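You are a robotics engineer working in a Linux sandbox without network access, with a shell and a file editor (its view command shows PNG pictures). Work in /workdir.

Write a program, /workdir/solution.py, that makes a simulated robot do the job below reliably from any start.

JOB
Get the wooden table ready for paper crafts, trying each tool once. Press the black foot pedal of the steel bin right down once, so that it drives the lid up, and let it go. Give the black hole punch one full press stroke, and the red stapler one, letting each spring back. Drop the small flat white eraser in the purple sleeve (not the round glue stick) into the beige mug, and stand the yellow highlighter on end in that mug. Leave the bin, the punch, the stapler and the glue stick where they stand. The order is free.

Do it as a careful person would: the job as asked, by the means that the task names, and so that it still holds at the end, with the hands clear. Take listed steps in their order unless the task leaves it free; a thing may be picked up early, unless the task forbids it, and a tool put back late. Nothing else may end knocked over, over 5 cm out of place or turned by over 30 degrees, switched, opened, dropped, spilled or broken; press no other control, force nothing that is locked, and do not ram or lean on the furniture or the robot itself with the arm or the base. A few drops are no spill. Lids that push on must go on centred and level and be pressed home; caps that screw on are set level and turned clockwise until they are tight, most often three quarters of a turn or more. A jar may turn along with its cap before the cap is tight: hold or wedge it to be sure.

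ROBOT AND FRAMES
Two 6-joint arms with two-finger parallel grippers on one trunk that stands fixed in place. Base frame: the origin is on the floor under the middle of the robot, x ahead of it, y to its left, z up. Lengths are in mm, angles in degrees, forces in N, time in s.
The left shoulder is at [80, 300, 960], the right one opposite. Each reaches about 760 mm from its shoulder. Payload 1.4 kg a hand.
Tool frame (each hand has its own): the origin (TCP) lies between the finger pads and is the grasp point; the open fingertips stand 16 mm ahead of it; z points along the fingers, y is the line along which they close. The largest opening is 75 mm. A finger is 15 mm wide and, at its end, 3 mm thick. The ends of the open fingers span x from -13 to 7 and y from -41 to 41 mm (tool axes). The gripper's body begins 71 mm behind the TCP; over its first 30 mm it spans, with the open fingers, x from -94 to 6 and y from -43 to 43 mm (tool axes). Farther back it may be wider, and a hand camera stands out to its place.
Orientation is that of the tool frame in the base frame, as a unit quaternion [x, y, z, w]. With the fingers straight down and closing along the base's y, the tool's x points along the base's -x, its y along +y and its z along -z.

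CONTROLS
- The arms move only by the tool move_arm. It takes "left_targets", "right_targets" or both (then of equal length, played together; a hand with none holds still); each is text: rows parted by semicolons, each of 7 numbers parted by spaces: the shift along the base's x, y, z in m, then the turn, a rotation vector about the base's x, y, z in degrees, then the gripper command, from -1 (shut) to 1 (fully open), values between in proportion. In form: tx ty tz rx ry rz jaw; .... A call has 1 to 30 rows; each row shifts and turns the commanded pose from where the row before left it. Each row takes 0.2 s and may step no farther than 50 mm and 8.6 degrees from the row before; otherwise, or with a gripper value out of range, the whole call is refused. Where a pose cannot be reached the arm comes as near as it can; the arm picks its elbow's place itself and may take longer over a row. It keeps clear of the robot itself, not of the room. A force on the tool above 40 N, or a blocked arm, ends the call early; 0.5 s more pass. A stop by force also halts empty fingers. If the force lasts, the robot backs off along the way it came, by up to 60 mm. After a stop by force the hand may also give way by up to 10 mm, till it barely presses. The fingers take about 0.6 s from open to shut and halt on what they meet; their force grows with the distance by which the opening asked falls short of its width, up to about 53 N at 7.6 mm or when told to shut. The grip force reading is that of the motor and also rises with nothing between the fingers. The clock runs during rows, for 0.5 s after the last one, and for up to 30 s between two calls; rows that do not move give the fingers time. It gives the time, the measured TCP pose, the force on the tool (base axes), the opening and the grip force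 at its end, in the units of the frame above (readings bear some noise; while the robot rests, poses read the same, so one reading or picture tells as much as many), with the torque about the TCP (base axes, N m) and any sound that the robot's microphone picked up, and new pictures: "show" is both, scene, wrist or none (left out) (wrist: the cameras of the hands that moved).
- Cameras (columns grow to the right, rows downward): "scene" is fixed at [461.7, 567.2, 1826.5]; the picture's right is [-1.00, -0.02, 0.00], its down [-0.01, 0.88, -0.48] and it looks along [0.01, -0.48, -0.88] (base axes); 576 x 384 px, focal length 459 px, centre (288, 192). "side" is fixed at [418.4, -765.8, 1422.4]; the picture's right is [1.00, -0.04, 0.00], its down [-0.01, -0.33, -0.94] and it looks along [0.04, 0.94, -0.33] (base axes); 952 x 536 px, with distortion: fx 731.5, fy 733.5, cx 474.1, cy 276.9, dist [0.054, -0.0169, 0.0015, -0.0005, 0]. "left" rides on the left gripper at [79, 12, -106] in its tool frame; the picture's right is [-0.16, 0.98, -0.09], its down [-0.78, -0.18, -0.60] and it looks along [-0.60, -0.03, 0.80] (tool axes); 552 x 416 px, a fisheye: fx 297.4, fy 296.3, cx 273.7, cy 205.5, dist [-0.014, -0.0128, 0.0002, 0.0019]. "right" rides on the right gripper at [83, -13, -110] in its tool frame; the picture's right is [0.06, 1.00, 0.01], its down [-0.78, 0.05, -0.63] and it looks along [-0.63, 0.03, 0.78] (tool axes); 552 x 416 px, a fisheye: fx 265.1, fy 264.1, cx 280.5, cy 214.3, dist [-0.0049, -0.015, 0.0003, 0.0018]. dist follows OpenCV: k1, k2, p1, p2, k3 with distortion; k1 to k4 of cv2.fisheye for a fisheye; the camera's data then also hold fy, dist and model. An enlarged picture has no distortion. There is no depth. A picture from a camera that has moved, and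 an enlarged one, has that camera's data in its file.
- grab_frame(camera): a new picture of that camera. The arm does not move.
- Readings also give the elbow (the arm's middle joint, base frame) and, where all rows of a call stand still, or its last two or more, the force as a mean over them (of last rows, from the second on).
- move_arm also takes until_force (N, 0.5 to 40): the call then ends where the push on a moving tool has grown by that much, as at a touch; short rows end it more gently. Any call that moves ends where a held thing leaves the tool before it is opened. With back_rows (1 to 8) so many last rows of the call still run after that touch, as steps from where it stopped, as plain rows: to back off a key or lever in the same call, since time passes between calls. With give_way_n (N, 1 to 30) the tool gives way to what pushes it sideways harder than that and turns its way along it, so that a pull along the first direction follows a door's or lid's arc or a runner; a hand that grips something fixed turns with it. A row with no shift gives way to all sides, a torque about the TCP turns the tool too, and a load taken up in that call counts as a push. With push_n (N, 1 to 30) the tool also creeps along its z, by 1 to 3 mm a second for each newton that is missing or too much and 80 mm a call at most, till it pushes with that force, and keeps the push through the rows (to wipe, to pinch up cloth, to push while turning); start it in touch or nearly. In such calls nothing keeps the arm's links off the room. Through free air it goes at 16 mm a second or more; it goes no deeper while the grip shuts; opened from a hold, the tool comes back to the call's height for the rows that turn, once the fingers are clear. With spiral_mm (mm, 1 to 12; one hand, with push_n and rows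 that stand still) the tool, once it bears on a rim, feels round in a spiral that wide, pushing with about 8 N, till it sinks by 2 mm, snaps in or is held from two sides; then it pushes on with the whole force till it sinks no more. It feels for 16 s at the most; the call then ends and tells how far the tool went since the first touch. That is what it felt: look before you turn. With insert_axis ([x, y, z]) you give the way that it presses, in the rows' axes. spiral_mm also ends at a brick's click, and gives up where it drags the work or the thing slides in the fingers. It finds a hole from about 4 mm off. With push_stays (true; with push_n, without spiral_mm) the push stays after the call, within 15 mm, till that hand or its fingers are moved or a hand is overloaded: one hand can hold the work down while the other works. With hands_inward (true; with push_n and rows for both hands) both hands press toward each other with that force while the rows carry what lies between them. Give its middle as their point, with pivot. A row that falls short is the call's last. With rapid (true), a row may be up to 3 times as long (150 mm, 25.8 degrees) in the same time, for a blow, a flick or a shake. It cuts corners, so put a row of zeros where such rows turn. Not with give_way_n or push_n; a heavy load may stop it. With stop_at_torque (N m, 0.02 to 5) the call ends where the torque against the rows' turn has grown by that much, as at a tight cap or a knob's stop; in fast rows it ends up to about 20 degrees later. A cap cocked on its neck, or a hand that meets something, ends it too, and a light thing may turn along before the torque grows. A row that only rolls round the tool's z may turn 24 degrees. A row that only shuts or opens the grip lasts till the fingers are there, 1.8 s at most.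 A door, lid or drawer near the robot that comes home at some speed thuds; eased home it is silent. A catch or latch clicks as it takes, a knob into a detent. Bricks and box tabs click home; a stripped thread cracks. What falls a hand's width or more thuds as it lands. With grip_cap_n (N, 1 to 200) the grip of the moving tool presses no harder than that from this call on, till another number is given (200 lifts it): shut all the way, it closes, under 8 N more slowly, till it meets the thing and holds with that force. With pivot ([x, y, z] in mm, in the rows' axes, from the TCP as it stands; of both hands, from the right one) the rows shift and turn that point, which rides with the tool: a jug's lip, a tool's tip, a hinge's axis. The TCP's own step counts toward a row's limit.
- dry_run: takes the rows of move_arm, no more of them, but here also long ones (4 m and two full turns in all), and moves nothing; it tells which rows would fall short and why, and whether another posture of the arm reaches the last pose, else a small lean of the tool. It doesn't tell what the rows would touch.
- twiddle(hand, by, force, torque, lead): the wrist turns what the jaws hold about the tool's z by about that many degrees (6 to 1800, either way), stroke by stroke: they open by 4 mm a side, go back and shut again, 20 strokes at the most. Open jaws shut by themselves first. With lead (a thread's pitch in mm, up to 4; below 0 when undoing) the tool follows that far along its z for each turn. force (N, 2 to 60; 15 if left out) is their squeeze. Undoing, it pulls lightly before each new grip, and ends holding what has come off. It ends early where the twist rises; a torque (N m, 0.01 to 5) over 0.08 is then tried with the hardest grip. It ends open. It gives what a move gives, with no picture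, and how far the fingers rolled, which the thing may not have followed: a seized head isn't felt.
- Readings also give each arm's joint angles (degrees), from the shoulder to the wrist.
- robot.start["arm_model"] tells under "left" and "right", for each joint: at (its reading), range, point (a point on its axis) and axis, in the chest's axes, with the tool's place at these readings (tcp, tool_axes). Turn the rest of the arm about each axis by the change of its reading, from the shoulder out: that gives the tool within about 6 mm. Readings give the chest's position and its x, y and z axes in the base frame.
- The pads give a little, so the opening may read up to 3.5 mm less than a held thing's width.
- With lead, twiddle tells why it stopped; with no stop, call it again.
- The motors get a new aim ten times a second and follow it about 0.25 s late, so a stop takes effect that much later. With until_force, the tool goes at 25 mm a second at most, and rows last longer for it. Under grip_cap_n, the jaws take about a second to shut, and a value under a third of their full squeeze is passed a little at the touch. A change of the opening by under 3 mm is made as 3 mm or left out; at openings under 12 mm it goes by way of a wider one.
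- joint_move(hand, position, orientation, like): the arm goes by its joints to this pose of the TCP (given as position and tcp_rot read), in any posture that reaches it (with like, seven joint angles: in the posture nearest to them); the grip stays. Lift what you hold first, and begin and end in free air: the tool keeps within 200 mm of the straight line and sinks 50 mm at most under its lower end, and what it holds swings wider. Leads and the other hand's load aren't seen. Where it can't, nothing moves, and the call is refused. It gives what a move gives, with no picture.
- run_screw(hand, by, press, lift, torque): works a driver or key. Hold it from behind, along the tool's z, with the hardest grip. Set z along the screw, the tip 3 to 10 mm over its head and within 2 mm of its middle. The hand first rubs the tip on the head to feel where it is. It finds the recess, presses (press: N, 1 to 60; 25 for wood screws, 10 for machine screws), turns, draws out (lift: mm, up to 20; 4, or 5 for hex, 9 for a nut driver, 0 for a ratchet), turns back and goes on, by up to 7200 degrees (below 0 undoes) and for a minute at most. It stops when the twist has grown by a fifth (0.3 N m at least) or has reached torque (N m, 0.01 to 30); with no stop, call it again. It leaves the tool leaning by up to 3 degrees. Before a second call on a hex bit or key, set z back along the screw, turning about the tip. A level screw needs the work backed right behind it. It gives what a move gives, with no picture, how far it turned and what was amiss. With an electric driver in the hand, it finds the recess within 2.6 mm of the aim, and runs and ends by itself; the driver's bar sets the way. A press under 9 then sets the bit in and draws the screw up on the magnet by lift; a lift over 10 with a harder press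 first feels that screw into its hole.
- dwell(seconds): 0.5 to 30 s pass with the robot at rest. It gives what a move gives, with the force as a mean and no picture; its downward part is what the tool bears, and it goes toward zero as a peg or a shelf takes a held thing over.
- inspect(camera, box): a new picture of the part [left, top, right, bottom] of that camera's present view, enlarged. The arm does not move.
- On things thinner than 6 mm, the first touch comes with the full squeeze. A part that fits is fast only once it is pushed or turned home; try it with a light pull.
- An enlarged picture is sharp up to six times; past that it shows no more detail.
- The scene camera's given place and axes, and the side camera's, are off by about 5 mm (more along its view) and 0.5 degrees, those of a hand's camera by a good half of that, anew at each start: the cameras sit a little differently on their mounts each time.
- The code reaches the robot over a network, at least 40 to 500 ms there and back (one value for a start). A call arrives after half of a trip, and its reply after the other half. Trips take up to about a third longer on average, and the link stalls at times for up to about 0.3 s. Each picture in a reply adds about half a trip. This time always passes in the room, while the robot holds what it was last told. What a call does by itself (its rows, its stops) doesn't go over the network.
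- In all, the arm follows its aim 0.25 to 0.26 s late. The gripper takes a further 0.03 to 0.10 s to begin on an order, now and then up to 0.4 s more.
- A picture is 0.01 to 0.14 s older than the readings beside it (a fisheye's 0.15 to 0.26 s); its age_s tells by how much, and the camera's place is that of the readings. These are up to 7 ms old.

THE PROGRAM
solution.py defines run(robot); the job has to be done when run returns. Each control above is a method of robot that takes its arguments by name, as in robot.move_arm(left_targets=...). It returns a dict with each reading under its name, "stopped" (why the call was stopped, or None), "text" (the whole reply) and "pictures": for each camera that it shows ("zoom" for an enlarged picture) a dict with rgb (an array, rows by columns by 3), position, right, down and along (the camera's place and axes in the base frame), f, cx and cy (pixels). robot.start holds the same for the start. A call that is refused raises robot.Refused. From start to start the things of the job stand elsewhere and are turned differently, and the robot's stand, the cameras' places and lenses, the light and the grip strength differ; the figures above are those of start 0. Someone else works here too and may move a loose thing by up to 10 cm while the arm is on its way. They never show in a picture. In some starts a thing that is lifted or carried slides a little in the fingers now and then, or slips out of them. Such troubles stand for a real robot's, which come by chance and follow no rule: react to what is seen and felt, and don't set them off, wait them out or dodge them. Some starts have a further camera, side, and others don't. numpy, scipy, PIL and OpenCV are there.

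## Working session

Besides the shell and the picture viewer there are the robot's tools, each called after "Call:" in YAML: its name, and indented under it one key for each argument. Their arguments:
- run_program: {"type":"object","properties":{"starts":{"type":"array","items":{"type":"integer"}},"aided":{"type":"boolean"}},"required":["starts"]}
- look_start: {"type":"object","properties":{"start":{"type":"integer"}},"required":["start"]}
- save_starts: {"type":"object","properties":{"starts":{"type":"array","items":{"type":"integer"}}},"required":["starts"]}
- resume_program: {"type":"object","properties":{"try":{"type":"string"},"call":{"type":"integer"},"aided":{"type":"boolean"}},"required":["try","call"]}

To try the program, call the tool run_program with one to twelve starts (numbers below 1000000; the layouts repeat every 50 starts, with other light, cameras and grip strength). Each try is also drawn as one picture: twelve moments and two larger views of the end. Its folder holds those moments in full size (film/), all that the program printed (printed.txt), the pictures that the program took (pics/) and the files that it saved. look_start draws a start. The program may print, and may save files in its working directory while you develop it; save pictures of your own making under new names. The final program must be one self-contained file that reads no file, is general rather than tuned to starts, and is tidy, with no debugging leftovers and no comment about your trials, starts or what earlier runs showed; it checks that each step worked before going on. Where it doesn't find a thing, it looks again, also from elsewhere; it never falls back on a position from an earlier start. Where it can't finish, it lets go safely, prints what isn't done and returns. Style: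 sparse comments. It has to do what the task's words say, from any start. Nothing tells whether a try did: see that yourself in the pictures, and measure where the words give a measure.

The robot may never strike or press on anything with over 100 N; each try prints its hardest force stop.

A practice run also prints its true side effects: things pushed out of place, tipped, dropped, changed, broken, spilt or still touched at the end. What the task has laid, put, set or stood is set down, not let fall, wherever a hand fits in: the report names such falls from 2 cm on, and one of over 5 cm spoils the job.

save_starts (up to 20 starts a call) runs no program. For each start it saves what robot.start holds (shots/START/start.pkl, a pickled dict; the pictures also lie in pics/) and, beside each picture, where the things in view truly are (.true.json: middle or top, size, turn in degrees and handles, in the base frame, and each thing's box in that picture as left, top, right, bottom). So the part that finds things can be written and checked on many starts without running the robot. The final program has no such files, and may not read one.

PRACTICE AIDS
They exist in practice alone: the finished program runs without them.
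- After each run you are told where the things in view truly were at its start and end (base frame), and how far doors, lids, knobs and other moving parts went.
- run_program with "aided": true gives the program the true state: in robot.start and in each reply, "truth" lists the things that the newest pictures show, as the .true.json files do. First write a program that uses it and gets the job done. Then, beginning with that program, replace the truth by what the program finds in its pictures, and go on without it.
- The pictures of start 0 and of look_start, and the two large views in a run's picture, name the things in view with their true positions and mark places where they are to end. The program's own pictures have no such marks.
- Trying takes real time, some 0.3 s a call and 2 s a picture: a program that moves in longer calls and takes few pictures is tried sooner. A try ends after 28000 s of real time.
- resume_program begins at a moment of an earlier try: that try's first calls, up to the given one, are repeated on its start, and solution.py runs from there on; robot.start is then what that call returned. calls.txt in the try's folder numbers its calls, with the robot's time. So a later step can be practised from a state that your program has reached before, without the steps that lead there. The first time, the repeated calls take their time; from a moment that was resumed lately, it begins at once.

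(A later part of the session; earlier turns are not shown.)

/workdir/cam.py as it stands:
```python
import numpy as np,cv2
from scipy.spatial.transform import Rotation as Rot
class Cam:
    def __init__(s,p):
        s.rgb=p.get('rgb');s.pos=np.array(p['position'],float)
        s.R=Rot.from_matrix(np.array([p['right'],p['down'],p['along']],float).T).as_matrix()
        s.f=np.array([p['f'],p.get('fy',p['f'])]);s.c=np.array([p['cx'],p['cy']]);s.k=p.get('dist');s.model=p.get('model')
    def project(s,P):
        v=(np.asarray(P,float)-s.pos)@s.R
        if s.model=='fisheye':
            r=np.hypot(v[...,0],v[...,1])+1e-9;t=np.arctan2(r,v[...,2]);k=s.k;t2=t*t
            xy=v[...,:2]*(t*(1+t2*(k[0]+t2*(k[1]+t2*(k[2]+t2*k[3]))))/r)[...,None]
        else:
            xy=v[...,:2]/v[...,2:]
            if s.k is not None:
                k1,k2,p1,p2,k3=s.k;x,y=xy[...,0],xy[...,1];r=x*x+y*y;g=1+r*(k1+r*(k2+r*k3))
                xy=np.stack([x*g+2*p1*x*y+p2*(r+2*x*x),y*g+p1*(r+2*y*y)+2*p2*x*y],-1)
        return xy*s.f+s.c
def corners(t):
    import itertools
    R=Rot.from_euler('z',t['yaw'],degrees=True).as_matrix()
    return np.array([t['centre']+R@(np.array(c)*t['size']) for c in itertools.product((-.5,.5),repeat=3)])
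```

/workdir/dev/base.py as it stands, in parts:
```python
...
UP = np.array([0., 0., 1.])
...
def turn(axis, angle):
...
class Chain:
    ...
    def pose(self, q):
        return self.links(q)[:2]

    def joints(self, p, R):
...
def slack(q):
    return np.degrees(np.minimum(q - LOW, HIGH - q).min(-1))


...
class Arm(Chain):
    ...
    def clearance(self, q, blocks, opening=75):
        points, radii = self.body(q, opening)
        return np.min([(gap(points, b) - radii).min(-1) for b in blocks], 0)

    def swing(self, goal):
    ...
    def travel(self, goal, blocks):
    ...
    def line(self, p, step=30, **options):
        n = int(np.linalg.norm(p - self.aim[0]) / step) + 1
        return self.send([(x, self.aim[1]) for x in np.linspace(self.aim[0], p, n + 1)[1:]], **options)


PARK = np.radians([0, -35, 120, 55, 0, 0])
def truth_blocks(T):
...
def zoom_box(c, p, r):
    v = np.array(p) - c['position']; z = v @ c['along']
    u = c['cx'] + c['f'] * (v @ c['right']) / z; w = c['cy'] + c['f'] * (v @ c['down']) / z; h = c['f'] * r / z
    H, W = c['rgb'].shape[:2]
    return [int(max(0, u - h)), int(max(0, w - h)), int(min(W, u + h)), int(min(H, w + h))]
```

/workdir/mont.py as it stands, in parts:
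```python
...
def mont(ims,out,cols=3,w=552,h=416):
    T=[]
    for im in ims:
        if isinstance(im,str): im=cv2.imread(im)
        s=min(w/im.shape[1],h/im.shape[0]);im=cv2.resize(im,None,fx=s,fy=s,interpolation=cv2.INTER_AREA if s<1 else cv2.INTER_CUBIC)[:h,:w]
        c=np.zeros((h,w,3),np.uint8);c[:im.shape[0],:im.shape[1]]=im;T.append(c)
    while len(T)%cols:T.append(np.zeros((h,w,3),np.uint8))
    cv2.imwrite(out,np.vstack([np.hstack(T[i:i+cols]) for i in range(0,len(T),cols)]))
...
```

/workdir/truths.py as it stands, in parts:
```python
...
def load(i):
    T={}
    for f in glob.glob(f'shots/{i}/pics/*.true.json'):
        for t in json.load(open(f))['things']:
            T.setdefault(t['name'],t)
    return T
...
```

Call:
run_program:
  starts: [0,1,2,5]
  aided: true

```text
start 0: the program ran to its end; ended at 223 s after 210 calls; force stops 0; side effects: none; picture: runs/004_start0/film.png
truly, at the start (base frame, mm): trash can pedal middle [644.0, -54.0, 939.0], turned to -0.0 degrees (shut 0.0, open 6.0); hole punch lever middle [677.0, 106.0, 954.0], turned to -0.0 degrees (shut 0.0, open 16.0); stapler arm middle [541.0, 18.0, 943.0], turned to -0.0 degrees (shut 0.0, open 9.0); eraser middle [484.0, 173.0, 906.0], turned -16.0 degrees; cart mug top [611.0, 245.0, 905.0], turned -121.0 degrees; highlighter middle [487.0, 368.0, 909.0], turned -131.0 degrees; mug middle [601.0, 229.0, 950.0], turned -121.0 degrees; stapler middle [541.0, 19.0, 917.0], turned -103.0 degrees; hole punch middle [683.0, 98.0, 918.0], turned -144.0 degrees
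truly, at the end (base frame, mm): trash can pedal middle [644.0, -54.0, 939.0], turned to -0.0 degrees (shut 0.0, open 6.0); hole punch lever middle [677.0, 106.0, 954.0], turned to -0.0 degrees (shut 0.0, open 16.0); stapler arm middle [541.0, 18.0, 943.0], turned to -0.0 degrees (shut 0.0, open 9.0); eraser middle [484.0, 173.0, 906.0], turned -16.0 degrees; cart mug top [611.0, 245.0, 905.0], turned -121.0 degrees; highlighter middle [487.0, 368.0, 909.0], turned -131.0 degrees; mug middle [601.0, 229.0, 950.0], turned -121.0 degrees; stapler middle [541.0, 19.0, 917.0], turned -103.0 degrees
truly, parts that move: trash can pedal turns from 0 (shut) to 6 (open) degrees: -0 at the start, -0 to -0 on the way, -0 at the end; hole punch lever turns from 0 (shut) to 16 (open) degrees: -0 at the start, -0 to -0 on the way, -0 at the end; stapler arm turns from 0 (shut) to 9 (open) degrees: -0 at the start, -0 to -0 on the way, -0 at the end; trash can lid turns from 0 (shut) to 94 (open) degrees: -0 at the start, -0 to -0 on the way, -0 at the end

start 1: the program ran to its end; ended at 304 s after 210 calls; force stops 0; side effects: none; picture: runs/004_start1/film.png
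truly, at the start (base frame, mm): trash can pedal middle [714.0, -323.0, 949.0], turned to -0.0 degrees (shut 0.0, open 6.0); hole punch lever middle [757.0, 21.0, 967.0], turned to -0.0 degrees (shut 0.0, open 16.0); stapler arm middle [617.0, -59.0, 951.0], turned to -0.0 degrees (shut 0.0, open 9.0); eraser middle [549.0, 62.0, 916.0], turned -104.0 degrees; cart mug top [693.0, 140.0, 915.0], turned 71.0 degrees; highlighter middle [594.0, 293.0, 918.0], turned -141.0 degrees; stapler middle [616.0, -58.0, 926.0], turned -64.0 degrees; mug middle [699.0, 157.0, 960.0], turned 71.0 degrees
truly, at the end (base frame, mm): trash can pedal middle [714.0, -323.0, 949.0], turned to -0.0 degrees (shut 0.0, open 6.0); hole punch lever middle [757.0, 21.0, 967.0], turned to -0.0 degrees (shut 0.0, open 16.0); stapler arm middle [617.0, -59.0, 951.0], turned to -0.0 degrees (shut 0.0, open 9.0); eraser middle [549.0, 62.0, 916.0], turned -104.0 degrees; cart mug top [693.0, 140.0, 915.0], turned 71.0 degrees; highlighter middle [594.0, 293.0, 918.0], turned -141.0 degrees; stapler middle [616.0, -58.0, 926.0], turned -64.0 degrees; mug middle [699.0, 157.0, 960.0], turned 71.0 degrees
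truly, parts that move: trash can pedal turns from 0 (shut) to 6 (open) degrees: -0 at the start, -0 to -0 on the way, -0 at the end; hole punch lever turns from 0 (shut) to 16 (open) degrees: -0 at the start, -0 to -0 on the way, -0 at the end; stapler arm turns from 0 (shut) to 9 (open) degrees: -0 at the start, -0 to -0 on the way, -0 at the end; trash can lid turns from 0 (shut) to 94 (open) degrees: -0 at the start, -0 to -0 on the way, -0 at the end

start 2: the program ran to its end; ended at 216 s after 210 calls; force stops 0; side effects: none; picture: runs/004_start2/film.png
truly, at the start (base frame, mm): trash can pedal middle [552.0, -68.0, 933.0], turned to -0.0 degrees (shut 0.0, open 6.0); hole punch lever middle [646.0, 112.0, 951.0], turned to -0.0 degrees (shut 0.0, open 16.0); stapler arm middle [498.0, 34.0, 935.0], turned to -0.0 degrees (shut 0.0, open 9.0); eraser middle [437.0, 174.0, 899.0], turned 145.0 degrees; cart mug top [532.0, 236.0, 899.0], turned 24.0 degrees; highlighter middle [501.0, 410.0, 902.0], turned 166.0 degrees; mug middle [549.0, 243.0, 944.0], turned 24.0 degrees; stapler middle [497.0, 35.0, 910.0], turned -75.0 degrees; trash can middle [665.0, -166.0, 1066.0], turned -131.0 degrees; hole punch middle [654.0, 105.0, 913.0], turned -129.0 degrees
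truly, at the end (base frame, mm): trash can pedal middle [552.0, -68.0, 933.0], turned to -0.0 degrees (shut 0.0, open 6.0); hole punch lever middle [646.0, 112.0, 951.0], turned to -0.0 degrees (shut 0.0, open 16.0); stapler arm middle [498.0, 34.0, 935.0], turned to -0.0 degrees (shut 0.0, open 9.0); eraser middle [437.0, 174.0, 899.0], turned 145.0 degrees; cart mug top [532.0, 236.0, 899.0], turned 24.0 degrees; highlighter middle [501.0, 410.0, 902.0], turned 166.0 degrees; mug middle [549.0, 243.0, 944.0], turned 24.0 degrees; stapler middle [497.0, 35.0, 910.0], turned -75.0 degrees; trash can middle [665.0, -166.0, 1066.0], turned -131.0 degrees; hole punch middle [654.0, 105.0, 913.0], turned -129.0 degrees; trash can lid middle [664.0, -165.0, 1257.0], turned to -0.0 degrees (shut 0.0, open 94.0)
truly, parts that move: trash can pedal turns from 0 (shut) to 6 (open) degrees: -0 at the start, -0 to -0 on the way, -0 at the end; hole punch lever turns from 0 (shut) to 16 (open) degrees: -0 at the start, -0 to -0 on the way, -0 at the end; stapler arm turns from 0 (shut) to 9 (open) degrees: -0 at the start, -0 to -0 on the way, -0 at the end; trash can lid turns from 0 (shut) to 94 (open) degrees: -0 at the start, -0 to -0 on the way, -0 at the end

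start 5: the program ran to its end; ended at 248 s after 210 calls; force stops 0; side effects: none; picture: runs/004_start5/film.png
truly, at the start (base frame, mm): trash can pedal middle [557.0, -141.0, 938.0], turned to -0.0 degrees (shut 0.0, open 6.0); hole punch lever middle [630.0, 97.0, 955.0], turned to -0.0 degrees (shut 0.0, open 16.0); stapler arm middle [486.0, 24.0, 940.0], turned to -0.0 degrees (shut 0.0, open 9.0); eraser middle [440.0, 156.0, 905.0], turned -19.0 degrees; cart mug top [533.0, 235.0, 904.0], turned -10.0 degrees; highlighter middle [434.0, 396.0, 908.0], turned 151.0 degrees; mug middle [551.0, 232.0, 949.0], turned -10.0 degrees; stapler middle [487.0, 25.0, 915.0], turned -134.0 degrees; trash can middle [685.0, -220.0, 1072.0], turned -121.0 degrees; hole punch middle [640.0, 96.0, 918.0], turned -94.0 degrees; glue stick middle [730.0, 301.0, 945.0], turned 95.0 degrees
truly, at the end (base frame, mm): trash can pedal middle [557.0, -141.0, 938.0], turned to -0.0 degrees (shut 0.0, open 6.0); hole punch lever middle [630.0, 97.0, 955.0], turned to -0.0 degrees (shut 0.0, open 16.0); stapler arm middle [486.0, 24.0, 940.0], turned to -0.0 degrees (shut 0.0, open 9.0); eraser middle [440.0, 156.0, 905.0], turned -19.0 degrees; cart mug top [533.0, 235.0, 904.0], turned -10.0 degrees; highlighter middle [434.0, 396.0, 908.0], turned 151.0 degrees; mug middle [551.0, 232.0, 949.0], turned -10.0 degrees; stapler middle [487.0, 25.0, 915.0], turned -134.0 degrees; trash can middle [685.0, -220.0, 1072.0], turned -121.0 degrees; hole punch middle [640.0, 96.0, 918.0], turned -94.0 degrees
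truly, parts that move: trash can pedal turns from 0 (shut) to 6 (open) degrees: -0 at the start, -0 to -0 on the way, -0 at the end; hole punch lever turns from 0 (shut) to 16 (open) degrees: -0 at the start, -0 to -0 on the way, -0 at the end; stapler arm turns from 0 (shut) to 9 (open) degrees: -0 at the start, -0 to -0 on the way, -0 at the end; trash can lid turns from 0 (shut) to 94 (open) degrees: -0 at the start, -0 to -0 on the way, -0 at the end
```

```bash
cd /workdir && cat >> cam.py <<'E'
def patch(c,P,half,n=300):
    z=np.array(P,float)-c.pos;z/=np.linalg.norm(z);x=np.cross(z,[0,0,1.]);x/=np.linalg.norm(x);y=np.cross(z,x)
    g=np.linspace(-half,half,n);uv=c.project(np.array(P)+g[None,:,None]*x+g[:,None,None]*y).astype(np.float32)
    return cv2.remap(c.rgb[...,::-1].copy(),uv[...,0],uv[...,1],cv2.INTER_CUBIC)
E
python3 -c "
import pickle,json;from cam import *;from mont import *
C=[]
for s in(0,1,2,5):
  L=pickle.load(open(f'runs/004_start{s}/log.pkl','rb'))
  T={t['name']:t for n,r,_ in L for t in r['truth']}
  for n,r,_ in L[3:]:
    c=Cam(r['pictures'][n])
    for k in('hole punch lever','trash can pedal','stapler arm'):
      t=T[k];uv=c.project(t['centre']);d=t['centre']-c.pos;D=np.linalg.norm(d)
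      if 50<uv[0]<500 and 30<uv[1]<140: C.append((k,abs(d@t['axis'])/D*300-D,patch(c,np.add(t['centre'],[0,0,5]),95)))
ims=[]
for k,m in(('hole punch lever',10),('trash can pedal',5),('stapler arm',5)):
    ims+=[x[2] for x in sorted([x for x in C if x[0]==k],key=lambda x:-x[1])[:m]]
mont(ims,'view/a.png',5,300,300)
"
```

```text
(no output)
```

View /workdir/view/a.png

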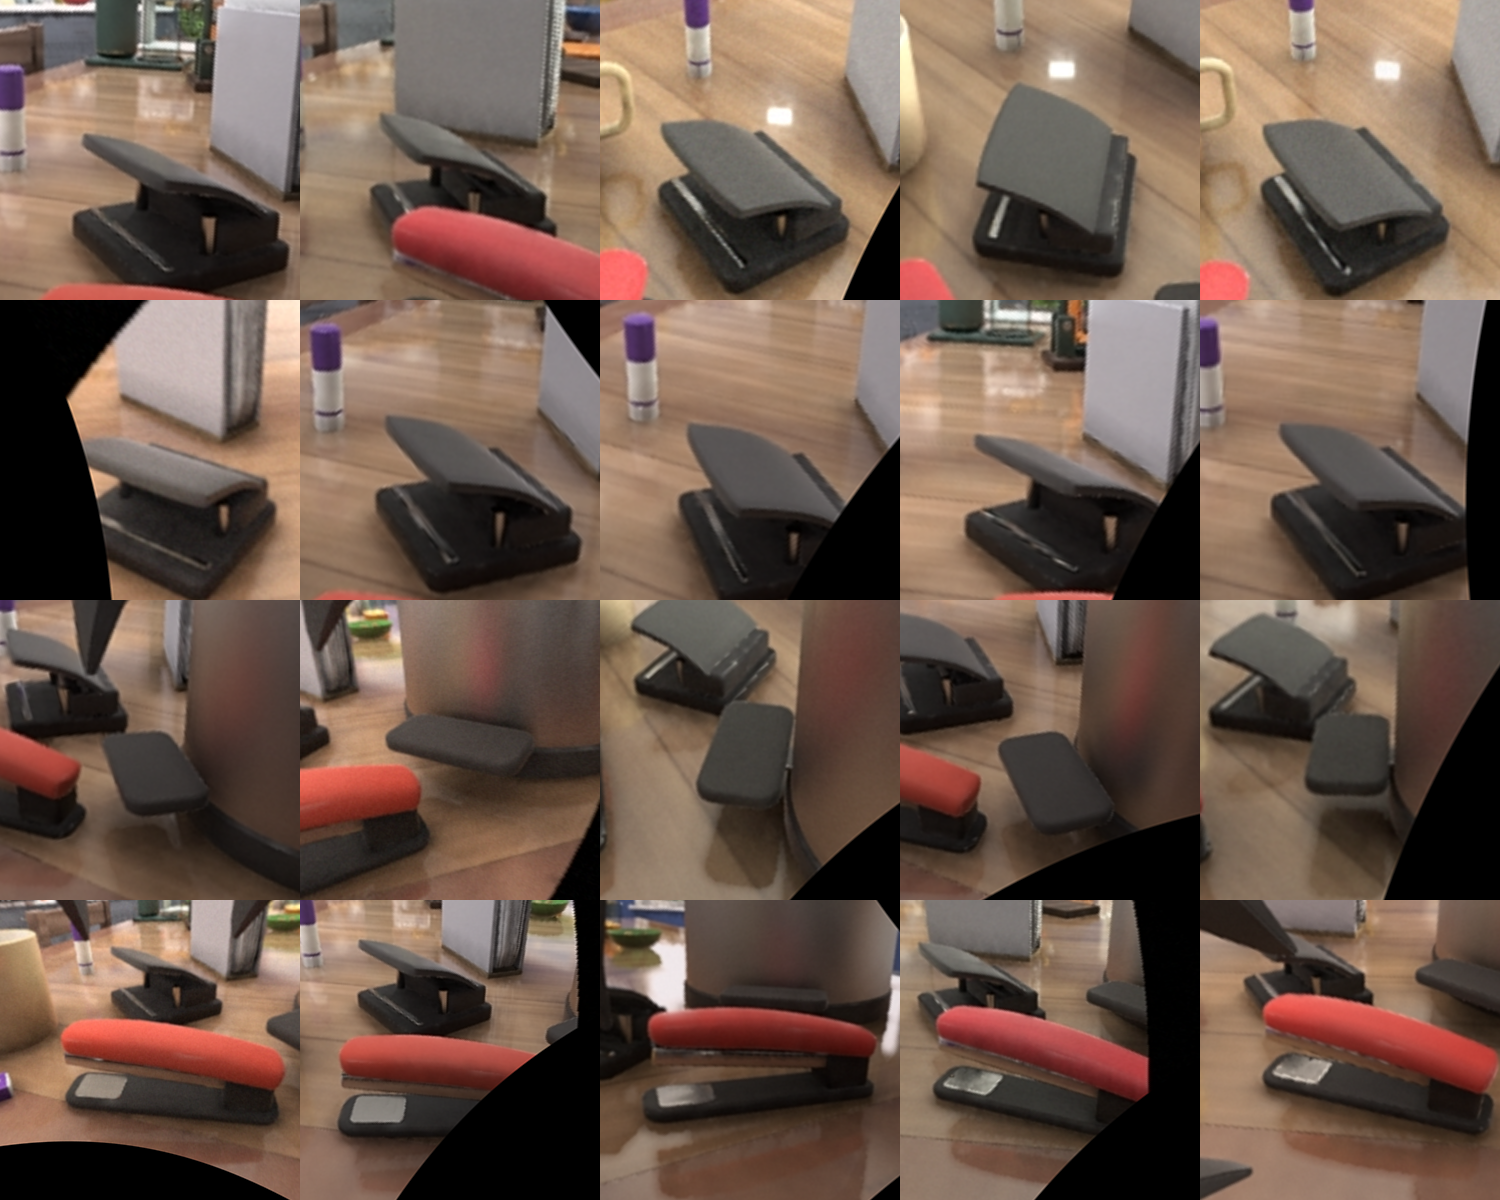

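```bash
cd /workdir && cat > dev/ba.py <<'E'
import sys;sys.path[:0]=['.','dev']
import pickle,numpy as np,cv2
from cam import *
from base import Chain
from scipy.optimize import least_squares
import scipy.sparse as sp, scipy.sparse.linalg as spl
np.set_printoptions(precision=2,suppress=True,linewidth=170)
def rays(c,uv):
    K=np.array([[c.f[0],0,c.c[0]],[0,c.f[1],c.c[1]],[0,0,1]]);uv=np.asarray(uv,float).reshape(-1,1,2)+OFF
    if c.model=='fisheye':
        xy=(uv[:,0]-c.c)/c.f;rd=np.linalg.norm(xy,axis=1);t=rd.copy();k=c.k
        for _ in range(20): t2=t*t;t=rd/(1+t2*(k[0]+t2*(k[1]+t2*(k[2]+t2*k[3]))))
        return np.c_[xy/rd[:,None]*np.sin(t)[:,None],np.cos(t)]
    xy=cv2.undistortPoints(uv,K,c.k)[:,0];v=np.c_[xy,np.ones(len(xy))];return v/np.linalg.norm(v,axis=1)[:,None]
OFF=.5
s=int(sys.argv[1])
L=pickle.load(open(f'runs/004_start{s}/log.pkl','rb'))[1:]
T={t['name']:t for n,r,_ in L for t in r['truth']}
C=[Cam(r['pictures'][n]) for n,r,_ in L];names=[n for n,_,_ in L]
mask={}
for h in('left','right'):
    m=np.percentile([c.rgb.max(2) for c,n in zip(C,names) if n==h],85,axis=0)<115
    mask[h]=(~cv2.dilate(m.astype(np.uint8),np.ones((15,15))).astype(bool)).astype(np.uint8)
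sift=cv2.SIFT_create(contrastThreshold=.012,enable_precise_upscale=True)
F=[]
for c,n in zip(C,names):
    k,d=sift.detectAndCompute(cv2.cvtColor(c.rgb,cv2.COLOR_RGB2GRAY),mask.get(n));F.append((rays(c,[x.pt for x in k]),d))
bf=cv2.BFMatcher();M=[]
for i in range(2,len(C)):
    for j in range(2,i):
        m=[(a.queryIdx,a.trainIdx) for a,b in bf.knnMatch(F[i][1],F[j][1],k=2) if a.distance<.65*b.distance]
        if len(m)<8: continue
        m=np.array(m);a=F[i][0][m[:,0]];b=F[j][0][m[:,1]]
        M+=[(i,j,x,y) for x,y in zip(a,b)]
I=np.array([m[0] for m in M]);Jx=np.array([m[1] for m in M]);A=np.array([m[2] for m in M]);B=np.array([m[3] for m in M])
def loc(t,v): return np.r_[t['centre'][:2],t['foot_top_z'][0]]+Rot.from_euler('z',t['yaw'],degrees=True).apply(v)
anch=[(loc(T['eraser'],[-11,0,6]),'p',28),(loc(T['highlighter'],[4,0,8.5]),'y',65)]
g=T.get('glue stick')
if g and g['size'][2]>60 and not g['tilt']: anch.append((loc(g,[0,0,g['size'][2]*.81]),'p',25))
AN=[]
for i,c in enumerate(C):
    r,gr,b=np.moveaxis(c.rgb.astype(float),2,0)
    ms={'p':(b-gr>30)&(r>gr+8),'y':(gr-b-abs(r-gr)>45)&(r>130)}
    for P,k,rad in anch:
        uv=c.project(P);D=np.linalg.norm(P-c.pos)
        n,lab,st,cen=cv2.connectedComponentsWithStats(cv2.morphologyEx(ms[k].astype(np.uint8),cv2.MORPH_CLOSE,np.ones((5,5))))
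        ok=[j for j in range(1,n) if np.linalg.norm(cen[j]-uv)<40 and st[j,4]>(c.f[0]/D)**2*(300 if k=='p' else 1200)]
        if len(ok)!=1: continue
        bl=(lab==ok[0]).astype(np.uint8);dl=cv2.dilate(bl,np.ones((5,5)))
        if dl[0].any() or dl[:,0].any() or dl[:,-1].any() or (names[i] in mask and (dl&(1-mask[names[i]])).any()): continue
        hull=cv2.convexHull(cv2.findNonZero(bl));bl=cv2.fillConvexPoly(bl,hull,1)
        v=rays(c,cv2.findNonZero(bl)[:,0]);w=v@c.R.T
        if k=='y':
            d=(P[2]-c.pos[2])/w[:,2];v=(v*d[:,None]**4).sum(0)
        else: v=v.sum(0)
        AN.append((i,P,v/np.linalg.norm(v)))
AI=np.array([a[0] for a in AN]);AP=np.array([a[1] for a in AN]);AV=np.array([a[2] for a in AN])
P0=np.array([c.pos for c in C]);R0=np.array([c.R for c in C]);N=len(C)
def res(x):
    x=x.reshape(-1,6);P=P0+x[:,:3];R=Rot.from_rotvec(x[:,3:],degrees=True).as_matrix()@R0
    a=np.einsum('nij,nj->ni',R[I],A);b=np.einsum('nij,nj->ni',R[Jx],B);t=P[I]-P[Jx];t/=np.linalg.norm(t,axis=1)[:,None]
    na=np.cross(t,a);nb=np.cross(t,b);e=(na*b).sum(1)/np.sqrt((na**2).sum(1)+(nb**2).sum(1))/.0012
    v=np.einsum('nij,nj->ni',R[AI],AV);ea=np.cross(v,AP-P[AI]).ravel()/1.2
    return np.r_[e,ea,(x/[10,10,10,4,4,4]).ravel()]
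x=np.zeros(N*6)
for sc in(40,20,10,10,5,5,3,3,2,2,1.5,1.5,1.5,1.5,1.5,1.5):
    r=res(x);Jm=np.zeros((len(r),len(x)),np.float32)
    for k in range(len(x)):
        d=x.copy();d[k]+=1e-3;Jm[:,k]=(res(d)-r)/1e-3
    w=1/(1+(r/sc)**2);w[-len(x):]=1
    x-=np.linalg.solve((Jm.T*w)@Jm,Jm.T@(w*r))
r=res(x);print(s,len(M),'matches',np.median(abs(r[:len(M)])),'anchors',len(AN),np.median(abs(r[len(M):-len(x)])))
x=x.reshape(-1,6);out=[]
for (n,rr,rep),c,d in zip(L,C,x):
    dR=Rot.from_rotvec(d[3:],degrees=True).as_matrix()
    if rep is None: print(n,d);out.append((n,d,None,None,None));continue
    ch=Chain([60,300 if n=='left' else -300,960]);p=np.array(rep[n+'_position']);R=Rot.from_quat(rep[n+'_tcp_rot']).as_matrix()
    pt=c.pos+d[:3]+dR@(p-c.pos);q=ch.joints(p,R);dq=np.degrees(ch.joints(pt,dR@R)-q)
    out.append((n,d,q,pt-p,dq))
pickle.dump(out,open(f'dev/ba{s}.pkl','wb'))
for h in('left','right'):
    o=[v for v in out if v[0]==h]
    for nm,a in(('tcp',[v[3] for v in o]),('rot',[v[1][3:] for v in o]),('dq',[v[4] for v in o])): print(h,nm,np.median(a,0),np.std(a,0))
E
time (OMP_NUM_THREADS=1 python3 dev/ba.py 0 > /tmp/b0 & OMP_NUM_THREADS=1 python3 dev/ba.py 5 > /tmp/b5; wait; OMP_NUM_THREADS=1 python3 dev/ba.py 1 > /tmp/b1 & OMP_NUM_THREADS=1 python3 dev/ba.py 2 > /tmp/b2; wait); cat /tmp/b[0125]; python3 -c "
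import pickle,numpy as np
np.set_printoptions(precision=1,suppress=True,linewidth=170)
for n,d,q,t,dq in pickle.load(open('dev/ba0.pkl','rb'))[2:28]: print(np.degrees(q).round(),t,d[3:],dq)"
```

```text
0 32740 matches 0.45515387734793894 anchors 62 0.2562502367126844
scene [-0.43 -4.1  -5.69 -0.25  0.02 -0.62]
side [ 0.62 -5.88 -4.39  0.17 -1.44  0.73]
left tcp [-2.45  6.64 -7.81] [3.02 4.12 4.59]
left rot [0.68 2.77 2.08] [0.97 1.28 0.37]
left dq [ 0.33  1.17 -0.46  2.28  1.03 -1.59] [0.65 0.98 1.8  1.3  0.67 0.54]
right tcp [-3.07 -0.32 -7.92] [1.58 1.85 1.44]
right rot [-1.14  0.17 -0.25] [0.28 0.22 0.15]
right dq [ 0.68 -0.53  2.05 -0.88 -1.18  0.3 ] [0.24 0.38 0.38 0.43 0.18 0.36]
1 27275 matches 0.6223668251463815 anchors 53 0.3644292026463584
scene [ 0.85  2.1   2.34 -0.1  -0.58 -0.78]
side [-0.71 -3.93 -3.39  0.19 -2.38  1.2 ]
left tcp [ 0.01 -0.11 -2.61] [1.25 2.16 1.99]
left rot [ 1.69  0.27 -0.15] [0.36 0.28 0.25]
left dq [-0.49  0.83 -0.69  0.94  1.31  0.56] [0.45 0.74 1.48 0.98 0.35 0.31]
right tcp [ 3.78  3.91 -2.09] [2.14 2.9  1.86]
right rot [-1.35 -1.05  1.68] [0.2  0.29 0.35]
right dq [ 0.47  0.42  0.24 -1.3  -0.63 -2.04] [0.68 0.97 1.83 1.24 0.41 0.75]
2 31479 matches 0.6421520268756042 anchors 66 0.1639199663007776
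scene [-0.05 -0.12 -0.17 -0.62  0.16  0.07]
side [-12.33   0.15  -3.65  -0.09  -0.45   0.56]
left tcp [-5.25  2.26 -0.82] [4.2  3.02 4.34]
left rot [ 1.8   0.99 -0.97] [1.01 0.34 0.22]
left dq [ 0.22  0.15 -0.46  2.17  0.36  1.68] [0.4  0.9  1.41 0.69 0.46 0.41]
right tcp [ 1.86  3.11 -3.93] [2.7  1.88 2.29]
right rot [-1.   -1.84  1.65] [0.43 0.41 0.25]
right dq [ 0.4   0.07  1.21 -2.03 -0.86 -2.36] [0.19 0.58 0.87 0.45 0.23 0.26]
5 19092 matches 0.859412704583146 anchors 66 0.3075776375672342
scene [-0.13 -1.76  0.31  0.51 -0.18 -0.1 ]
side [ 0.04 -0.31  1.04  0.19 -0.17 -0.18]
left tcp [-3.89 -1.53  3.9 ] [3.02 3.71 4.02]
left rot [ 0.64 -3.6   0.86] [1.21 0.64 0.54]
left dq [-2.28 -3.26  2.81 -2.68  3.2  -1.53] [1.07 0.89 1.9  1.79 0.82 0.88]
right tcp [-7.2  -0.49  3.38] [2.99 2.74 2.39]
right rot [ 0.02 -1.31 -1.38] [0.63 0.16 0.18]
right dq [ 1.28 -2.22  2.79 -1.46 -2.21  1.8 ] [0.54 0.82 1.35 0.9  0.39 0.52]
[ -35.   -4.  122.   12.   12. -105.] [  1.3   7.5 -11.7] [1.1 2.5 2.2] [ 0.5  1.  -0.4  2.4  0.9 -1.6]
[  -2.  -10.   98.   48.   -7. -104.] [ 0.1  2.7 -9.6] [-0.6  3.4  2.2] [-0.1  1.5 -1.1  2.7  1.  -2.2]
[ -4.   4.  84.  58. -30. -98.] [ 2.2  6.2 -7.6] [0.4 4.2 2.3] [ 0.6  1.9 -2.1  3.7  1.  -1.6]
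[ 15. -32. 145.  19. -31. -97.] [  1.9   2.  -10.2] [-2.   3.9  1.9] [-0.1  2.2 -0.5  1.5  0.9 -2.3]
[-17. -11. 106.  58.  -1. -94.] [-0.8  6.2 -5.7] [1.2 2.7 2.5] [ 0.4  1.4 -1.1  2.7  1.2 -1.8]
[ 12. -20. 107.  64. -29. -77.] [-0.2  2.  -6.9] [-0.8  4.1  2. ] [ 0.   1.7 -0.8  2.4  1.  -1.9]
[-28.  19.  57.  77.  -7. -71.] [-1.   7.  -4.8] [2.1 2.5 2.5] [ 0.2  1.6 -2.5  3.9  1.6 -1.7]
[  6.  21.  74.  73. -48. -69.] [ 2.7  2.1 -4.9] [0.7 4.9 1.1] [ 0.   2.9 -3.9  4.8  1.4 -1.3]
[-11.   0. 113.  26. -11. -43.] [-3.   4.1 -8.3] [0.2 3.5 2.7] [ 0.2  1.1 -0.8  2.7  1.3 -2.2]
[  5.  -1. 112.  33. -35. -20.] [-3.5  0.6 -8.1] [-0.5  4.2  2.1] [-0.1  1.3 -0.5  2.3  1.1 -2.2]
[ 13.  24.  73.  60. -37.  -4.] [-3.3 -2.3 -5. ] [-0.6  4.3  1.9] [-0.4  1.6 -1.8  3.   1.1 -2.4]
[-29.  -0.  98.  38.  12.   9.] [-6.8  7.2 -9. ] [0.8 2.1 2.3] [ 0.1  0.   0.8  1.8  1.3 -1.9]
[-23.  -4. 106.  32.   8.  28.] [ -7.4   5.4 -10.6] [0.4 2.3 2.1] [ 0.1  0.2  0.9  1.6  1.  -1.8]
[-20.  24.  56.  63.   3.  29.] [-7.3  3.8 -7.3] [0.8 2.4 2.2] [-0.2  0.4  0.   2.2  1.3 -2. ]
[-29. -16. 127.  25.  22.  47.] [-5.8  8.7 -9.4] [0.4 1.5 2.1] [ 0.7  0.   1.1  0.9  0.7 -1.4]
[-21. -18. 106.  51.  15.  49.] [-7.2  6.3 -8.1] [0.3 1.8 2. ] [ 0.4 -0.2  0.9  1.4  0.7 -1.5]
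[-53.  -1. 109.  55.  43.  59.] [-1.8 10.8 -0.2] [ 1.4 -0.5  1.5] [ 0.6 -0.6  1.3  0.6  1.5 -0.7]
[-24.  27.  65.  65. -25.  70.] [ -4.3   8.3 -10.9] [2.1 3.1 2.1] [ 0.3  1.2 -0.5  2.3  1.3 -1.5]
[ 25.  16.  75.  83. -45.  78.] [-3.9  0.3  9.2] [-0.7  4.4  1.5] [-0.2  3.  -6.7  6.4  1.3 -2.2]
[  0.   4.  93.  73. -32.  98.] [-5.1  8.3 -6.5] [0.7 3.9 2.2] [ 0.9  1.7 -1.2  2.7  1.  -1.3]
[-23.  41.  39.  79. -20. 100.] [-3.  12.3 -8.2] [1.9 3.1 2.5] [ 0.7  2.2 -3.2  4.1  1.1 -1.6]
[-37.   6.  71.  76.  13. 104.] [-2.5 12.3 -3.9] [1.4 1.5 2.2] [ 0.9  0.2 -0.2  2.2  0.8 -1.1]
[-37.   1.  84.  76.  17. 107.] [-2.1 10.3 -1.8] [1.5 1.1 1.9] [ 0.8  0.4 -0.3  2.   0.9 -0.9]
[-36. -25. 108.  60.  29. 109.] [-2.4  9.1 -6.9] [0.6 1.1 1.5] [ 1.2 -0.4  1.1  0.8  0.1 -0.4]
[-49.   6. 120.   9.  21. 111.] [ 0.7 14.3 -8.9] [1.3 1.5 2. ] [ 1.2 -0.1  0.8  1.6  0.4 -0.9]
[-33. -44. 157.   2.   5. 113.] [  1.1  11.1 -16.9] [-0.   2.8  1.4] [ 2.9  0.5  1.3  0.7 -2.  -0.7]
real	1m17.545s
user	2m22.140s
sys	0m2.563s
```

```bash
cd /workdir && cat > dev/errfit.py <<'E'
import sys;sys.path[:0]=['.','dev']
import pickle,numpy as np
from base import *
np.set_printoptions(precision=2,suppress=True,linewidth=190)
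def cols(ch,q):
    p,R=ch.pose(q);Jm=np.zeros((6,6))
    for i in range(6):
        d=q.copy();d[i]+=1e-5;p2,R2=ch.pose(d);Jm[:,i]=np.r_[p2-p,Rot.from_matrix(R2@R.T).as_rotvec(degrees=True)]/np.degrees(1e-5)
    def tw(Rr,o):
        M=np.zeros((6,6));M[:3,:3]=Rr;M[3:,3:]=Rr;M[:3,3:]=np.cross(Rr.T,p-o).T*np.pi/180;return M
    q0=np.radians([0,7.8,118,53,0,0])
    return dict(off=Jm*2,mount=tw(R,p+R@[84,0,-108])*[3,3,3,.3,.3,.3],base=tw(np.eye(3),ch.root)*[3,3,3,.5,.5,.5],scale=Jm*(q-q0)*1,h1=np.c_[Jm*np.sin(q-q0),Jm*(np.cos(q-q0)-1)],h2=np.c_[Jm*np.sin(2*q),Jm*np.cos(2*q)]*.5,tool=tw(R,p)*[3,3,3,2,2,2])
for terms in (['off'],['off','mount'],['off','mount','base'],['off','mount','tool'],['off','mount','scale'],['off','mount','h1'],['off','mount','h1','h2','base','tool']):
    print(terms);o=[]
    for s in(0,1,2,5):
        D=pickle.load(open(f'dev/ba{s}.pkl','rb'))
        for h in('left','right'):
            ch=Chain([60,300 if h=='left' else -300,960]);V=[v for v in D if v[0]==h]
            A=np.array([np.hstack([cols(ch,v[2])[t] for t in terms]) for v in V]);y=np.array([np.r_[v[3],v[1][3:]] for v in V])
            W0=np.ones_like(y)/[1,1,1,.15,.15,.15];W=W0
            for _ in range(10):
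                a=(A*W[...,None]).reshape(-1,A.shape[2]);x=np.linalg.solve(a.T@a+np.eye(a.shape[1]),a.T@(y*W).ravel());r=y-A@x;W=W0/np.sqrt(1+(r*W0/2)**2)
            o.append(np.median(abs(r),0)*1.48)
            if terms in(['off','mount'],['off','mount','scale']): print('  ',s,h,o[-1],x[:6]*2,x[6:12]*[3,3,3,.3,.3,.3],x[12:])
    print('  mean',np.mean(o,0))
E
python3 dev/errfit.py
```

```text
['off']
  mean [2.85 2.57 2.28 0.24 0.22 0.25]
['off', 'mount']
   0 left [1.48 3.11 2.11 0.28 0.29 0.29] [ 0.15  0.98 -0.48  2.33  1.16 -1.97] [ 1.8  -1.93 -0.21 -0.28 -0.06 -0.  ] []
   0 right [1.21 1.54 1.35 0.15 0.11 0.13] [ 0.47 -0.6   1.48 -0.13 -0.93  0.03] [ 0.66 -0.48  2.79  0.34  0.04  0.01] []
   1 left [1.5  2.22 1.7  0.19 0.18 0.24] [-0.29  0.54 -0.25  0.7   0.99  0.8 ] [-0.95 -0.34 -0.03 -0.11 -0.32  0.03] []
   1 right [1.3  0.89 0.95 0.2  0.06 0.16] [ 0.33 -0.47  1.02 -0.9  -0.63 -2.05] [-3.68  0.08  4.56 -0.02 -0.11 -0.05] []
   2 left [1.59 1.52 1.53 0.14 0.12 0.15] [ 0.04  0.51 -0.25  1.38  0.39  1.52] [ 0.89  3.39 -4.42  0.07  0.39 -0.04] []
   2 right [1.43 1.22 1.29 0.14 0.07 0.07] [ 0.37 -0.62  1.92 -1.86 -0.63 -2.26] [-1.94 -0.9   2.4   0.19  0.16 -0.03] []
   5 left [2.13 3.09 4.23 0.43 0.17 0.22] [-1.5  -2.62  3.53 -4.16  2.82 -1.11] [ 0.09 -0.76 -6.27  0.51 -0.05 -0.01] []
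   5 right [1.74 1.28 2.07 0.47 0.18 0.15] [ 0.92 -1.13  2.21 -2.06 -2.08  1.62] [ 2.84  2.36 -5.29 -0.14 -0.13 -0.02] []
  mean [1.55 1.86 1.9  0.25 0.15 0.18]
['off', 'mount', 'base']
  mean [0.68 0.98 0.76 0.11 0.07 0.12]
['off', 'mount', 'tool']
  mean [1.55 1.86 1.89 0.25 0.15 0.18]
['off', 'mount', 'scale']
   0 left [1.73 2.3  1.98 0.29 0.31 0.25] [ 0.13  1.15 -0.22  2.4   1.03 -1.87] [ 1.33 -1.77 -0.63 -0.26 -0.06 -0.  ] [-0.37  0.61  0.9   0.59 -0.24  0.05]
   0 right [0.96 1.49 1.09 0.13 0.15 0.08] [ 0.53 -0.74  1.49 -0.22 -0.91  0.07] [ 0.68 -0.5   2.66  0.32  0.07  0.01] [-0.09  0.39 -0.16 -0.17 -0.05 -0.03]
   1 left [1.08 1.78 0.89 0.18 0.27 0.22] [-0.24  0.44  0.02  1.04  0.99  0.84] [-0.51 -0.51  1.39 -0.1  -0.31  0.03] [0.04 0.6  0.75 0.19 0.04 0.02]
   1 right [1.22 0.76 0.98 0.19 0.08 0.09] [ 0.26 -0.52  0.82 -0.85 -0.6  -2.1 ] [-3.8   0.14  4.85 -0.01 -0.12 -0.05] [ 0.11 -0.15 -0.29 -0.35  0.08 -0.09]
   2 left [1.25 1.3  1.19 0.17 0.13 0.12] [ 0.01  0.59 -0.19  1.39  0.39  1.52] [ 0.81  3.48 -4.32  0.08  0.32 -0.04] [-0.11  0.21  0.27  0.02  0.19  0.01]
   2 right [0.95 1.08 0.83 0.07 0.07 0.08] [ 0.42 -0.88  1.95 -1.83 -0.66 -2.23] [-2.16 -1.13  2.73  0.2   0.19 -0.02] [-0.03  0.52 -0.06 -0.14 -0.08 -0.01]
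   5 left [0.81 2.14 2.1  0.13 0.38 0.28] [-1.37 -2.7   3.49 -4.17  2.89 -1.17] [ 1.19 -0.69 -5.61  0.56 -0.12 -0.01] [ 0.76  0.16 -1.11 -0.97  0.49 -0.06]
   5 right [1.93 1.68 2.41 0.17 0.13 0.18] [ 0.68 -1.66  1.94 -1.6  -2.07  1.64] [ 2.95  1.73 -3.69 -0.1  -0.07 -0.  ] [ 0.36  1.02 -0.12 -1.08  0.01 -0.06]
  mean [1.24 1.57 1.43 0.17 0.19 0.16]
['off', 'mount', 'h1']
  mean [1.26 1.5  1.39 0.17 0.17 0.15]
['off', 'mount', 'h1', 'h2', 'base', 'tool']
  mean [0.52 0.78 0.64 0.06 0.05 0.11]
```

```bash
cd /workdir && cat > dev/exp2.py <<'E'

import pickle
def run(robot):
    np.set_printoptions(precision=1, suppress=True, linewidth=170)
    log = []
    arms = [Arm(robot, s) for s in ('left', 'right')]
    T = {t['name']: t for t in robot.start['truth']}
    for a in arms:
        a.jaw = -1
        a.line(np.r_[a.p[:2], max(a.p[2], 1000)]); a.swing(PARK)
    for c in ('scene', 'side'):
        r = robot.grab_frame(camera=c); T.update({t['name']: t for t in r['truth']})
    B, zt = truth_blocks(T)
    g = np.radians(np.array(list(itertools.product(range(-90, 91, 10), range(0, 81, 5), range(-120, 121, 15)))))
    Rs = turn(2, g[:, 0]) @ turn(1, -g[:, 1]) @ np.diag([-1., 1, -1]) @ turn(2, g[:, 2])
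    for name, own in (('stapler arm', 'stapler'), ('hole punch lever', 'hole punch'), ('trash can pedal', 'pedal')):
        t = T[name]; h = np.array(t['handles'][0])
        others = [b for k, b in B.items() if k != own]
        best = None
        for a in arms:
            q = a.joints(h + np.array([40, 0, -35])[:, None, None] * UP - Rs @ [0, 0, 16], Rs)
            ok = slack(q).min(0) > 3
            if not ok.any(): continue
            cl = a.clearance(q[:, ok], others, 0).min(0)
            cost = np.degrees(g[ok, 1]) + 3 * np.maximum(0, 20 - cl) + .15 * np.degrees(abs(q[1, ok, 5]) + abs(q[1, ok, 4]))
            i = cost.argmin()
            if best is None or cost[i] < best[0]: best = cost[i], a, q[0, ok][i], np.degrees(g[ok][i]), cl[i]
        _, a, q, ang, cl = best
        print(name, a.side, ang, cl, np.degrees(q))
        a.travel(q, B.values())
        p0 = a.aim[0].copy(); rows = []
        for d in range(25, 200, 4):
            ok = a.line(p0 - d * UP)
            tr = {x['name']: x for x in a.reply['truth']}
            rows.append((d, a.p - p0, a.force, np.degrees(a.joints(a.p, a.R) - a.joints(*a.aim)), tr.get(name, {}).get('now'), a.joints(a.p, a.R), a.reply))
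            if not ok: print(a.reply['text'][:300]); break
        robot.inspect(camera='scene', box=zoom_box(robot.start['pictures']['scene'], h, 120))
        log.append((name, rows))
        a.line(a.aim[0]); print('after zero row', a.p - p0, a.force)
        a.aim = a.p, a.R
        a.line(p0); print('after lift', a.p - p0, a.force, [k for k in a.reply if 'left' not in k and 'right' not in k])
        a.aim = a.p, a.R
        a.travel(PARK, B.values())
    pickle.dump(log, open('log.pkl', 'wb'))
E
cat dev/base.py dev/exp2.py > solution.py
```

```text
(no output)
```

Call:
run_program:
  starts: [1,2]
  aided: true

```text
start 1: the program ran to its end; ended at 199 s after 153 calls; force stops 1, the hardest at 40 N; side effects: stapler tipped; stapler was pushed out of place; picture: runs/005_start1/film.png
truly, at the start (base frame, mm): trash can pedal middle [714.0, -323.0, 949.0], turned to -0.0 degrees (shut 0.0, open 6.0); hole punch lever middle [757.0, 21.0, 967.0], turned to -0.0 degrees (shut 0.0, open 16.0); stapler arm middle [617.0, -59.0, 951.0], turned to -0.0 degrees (shut 0.0, open 9.0); eraser middle [549.0, 62.0, 916.0], turned -104.0 degrees; cart mug top [693.0, 140.0, 915.0], turned 71.0 degrees; highlighter middle [594.0, 293.0, 918.0], turned -141.0 degrees; stapler middle [616.0, -58.0, 926.0], turned -64.0 degrees; mug middle [699.0, 157.0, 960.0], turned 71.0 degrees
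truly, at the end (base frame, mm): trash can pedal middle [732.0, -325.0, 949.0], turned to -0.0 degrees (shut 0.0, open 6.0); hole punch lever middle [772.0, 16.0, 967.0], turned to -0.0 degrees (shut 0.0, open 16.0); stapler arm middle [556.0, -193.0, 928.0], turned to -0.0 degrees (shut 0.0, open 9.0); eraser middle [549.0, 62.0, 916.0], turned -104.0 degrees; cart mug top [719.0, 134.0, 915.0], turned 79.0 degrees; highlighter middle [594.0, 293.0, 918.0], turned -141.0 degrees; stapler middle [547.0, -170.0, 929.0], turned 18.0 degrees
truly, parts that move: trash can pedal turns from 0 (shut) to 6 (open) degrees: -0 at the start, -0 to -0 on the way, -0 at the end; hole punch lever turns from 0 (shut) to 16 (open) degrees: -0 at the start, -0 to 6.8 on the way, -0 at the end; stapler arm turns from 0 (shut) to 9 (open) degrees: -0 at the start, -0 to 4.6 on the way, -0 at the end; trash can lid turns from 0 (shut) to 94 (open) degrees: -0 at the start, -0 to -0 on the way, -0 at the end
stapler arm right [30. 45.  0.] 21.363961030679093 [26.8 48.9 35.2 51.   2.3 -2.3]
after zero row [ 48.8  26.8 -69.9] [-2.4 -0.9 16.1]
after lift [-10.3  -5.  -61.9] [5.  2.4 6.8] ['stopped', 'text', 'clock', 'chest position', 'chest axes', 'truth', 'pictures']
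hole punch lever left [-20.  70.  45.] 1.5731529015055798 [-25.2  60.   33.5  16.6   4.9  43.2]
after zero row [ 27.3  -6.5 -46.1] [-12.1   4.9  11.8]
after lift [ -0.8   1.  -46. ] [ 6.7 -1.9  5.7] ['stopped', 'text', 'clock', 'chest position', 'chest axes', 'truth', 'pictures']
trash can pedal right [  0.  50. -30.] 7.835995499393192 [ -0.3  57.   27.3  45.7   0.2 -30.2]
STOP stopped in row 1 (right hand): the force on the tool passed its limit at 40 N (the readings are from after the stop); the commanded pose is now the measured one
clock: 190.7
left_position: [265.2, 307.4, 940.4]
left_tcp_rot: [0.042, 0.964, -0.098, 0.242]
left_ft_force: [0.8, -0.6, -0.7]
left_wrist_torque: [0.01, 0.01, 0.03]
left_opening: 0.0
left_finger_force: 41.6
left_joint angles: [-13.6, -29.6, 0.0, 137.3, 47.6, 71.9, -14.6]
left_elbow: [-47.1, 274.2, 1
after zero row [ -1.8 -32.5 -80.8] [-1.   0.7  2.1]
after lift [-2.2  1.8 -6.6] [-15.   -0.7  -3.3] ['stopped', 'text', 'clock', 'chest position', 'chest axes', 'stops so far', 'truth', 'pictures']

start 2: the program ran to its end; ended at 135 s after 152 calls; force stops 1, the hardest at 40 N; side effects: hole punch was pushed out of place; stapler was pushed out of place; picture: runs/005_start2/film.png
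truly, at the start (base frame, mm): trash can pedal middle [552.0, -68.0, 933.0], turned to -0.0 degrees (shut 0.0, open 6.0); hole punch lever middle [646.0, 112.0, 951.0], turned to -0.0 degrees (shut 0.0, open 16.0); stapler arm middle [498.0, 34.0, 935.0], turned to -0.0 degrees (shut 0.0, open 9.0); eraser middle [437.0, 174.0, 899.0], turned 145.0 degrees; cart mug top [532.0, 236.0, 899.0], turned 24.0 degrees; highlighter middle [501.0, 410.0, 902.0], turned 166.0 degrees; mug middle [549.0, 243.0, 944.0], turned 24.0 degrees; stapler middle [497.0, 35.0, 910.0], turned -75.0 degrees; trash can middle [665.0, -166.0, 1066.0], turned -131.0 degrees; hole punch middle [654.0, 105.0, 913.0], turned -129.0 degrees
truly, at the end (base frame, mm): trash can pedal middle [595.0, -88.0, 933.0], turned to -0.0 degrees (shut 0.0, open 6.0); hole punch lever middle [546.0, 164.0, 951.0], turned to -0.0 degrees (shut 0.0, open 16.0); stapler arm middle [387.0, 339.0, 935.0], turned to -0.0 degrees (shut 0.0, open 9.0); eraser middle [173.0, 87.0, 52.0], turned 152.0 degrees; cart mug top [501.0, 268.0, 899.0], turned 9.0 degrees; highlighter middle [501.0, 410.0, 902.0], turned 166.0 degrees; stapler middle [388.0, 340.0, 910.0], turned -123.0 degrees; mug middle [519.0, 271.0, 944.0], turned 9.0 degrees; hole punch middle [554.0, 158.0, 913.0], turned -127.0 degrees; trash can middle [697.0, -198.0, 1066.0], turned -137.0 degrees
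truly, parts that move: trash can pedal turns from 0 (shut) to 6 (open) degrees: -0 at the start, -0 to 6.5 on the way, -0 at the end; hole punch lever turns from 0 (shut) to 16 (open) degrees: -0 at the start, -0 to 3.6 on the way, -0 at the end; stapler arm turns from 0 (shut) to 9 (open) degrees: -0 at the start, -0 to 9 on the way, -0 at the end; trash can lid turns from 0 (shut) to 94 (open) degrees: -0 at the start, -0 to 36.4 on the way, 36.4 at the end
stapler arm left [-30.  20.   0.] 21.66421615469244 [-27.8  44.1  37.2  78.7  -0.8   2.1]
STOP stopped in row 1 (left hand): the force on the tool passed its limit at 40 N (the readings are from after the stop); the commanded pose is now the measured one
clock: 39.4
left_position: [480.5, 83.4, 965.7]
left_tcp_rot: [0.249, 0.939, -0.046, 0.235]
left_ft_force: [0.0, 2.1, 7.8]
left_wrist_torque: [0.02, 0.19, 0.01]
left_opening: 0.0
left_finger_force: 0.1
left_joint angles: [27.8, 29.1, 0.0, 72.8, 50.5, 90.9, -2.2]
left_elbow: [190.9, 231.0, 1191.1]
ri
after zero row [ -1.4   6.7 -39.2] [-1.4  1.   7.4]
after lift [ -0.4   2.  -24.7] [-8.8  3.9 -4.6] ['stopped', 'text', 'clock', 'chest position', 'chest axes', 'stops so far', 'truth', 'pictures']
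hole punch lever left [-20.  35.  75.] 19.00644659869704 [-21.2  47.7  36.7  60.6   0.7  74. ]
after zero row [ 54.3 -23.2 -65.2] [-5.4  0.4 15.3]
after lift [ -5.5  -2.7 -61.4] [ 5.5 -2.8  5.6] ['stopped', 'text', 'clock', 'chest position', 'chest axes', 'stops so far', 'truth', 'pictures']
trash can pedal left [-10.  45.  75.] 6.425653389011472 [-46.9  57.   31.   53.4  25.1  47.1]
after zero row [ 26.4 -10.4 -84.1] [-12.4   8.3  27.3]
after lift [ -1.7 -11.6 -80.9] [10.1 -6.   9.1] ['stopped', 'text', 'clock', 'chest position', 'chest axes', 'stops so far', 'truth', 'pictures']
```

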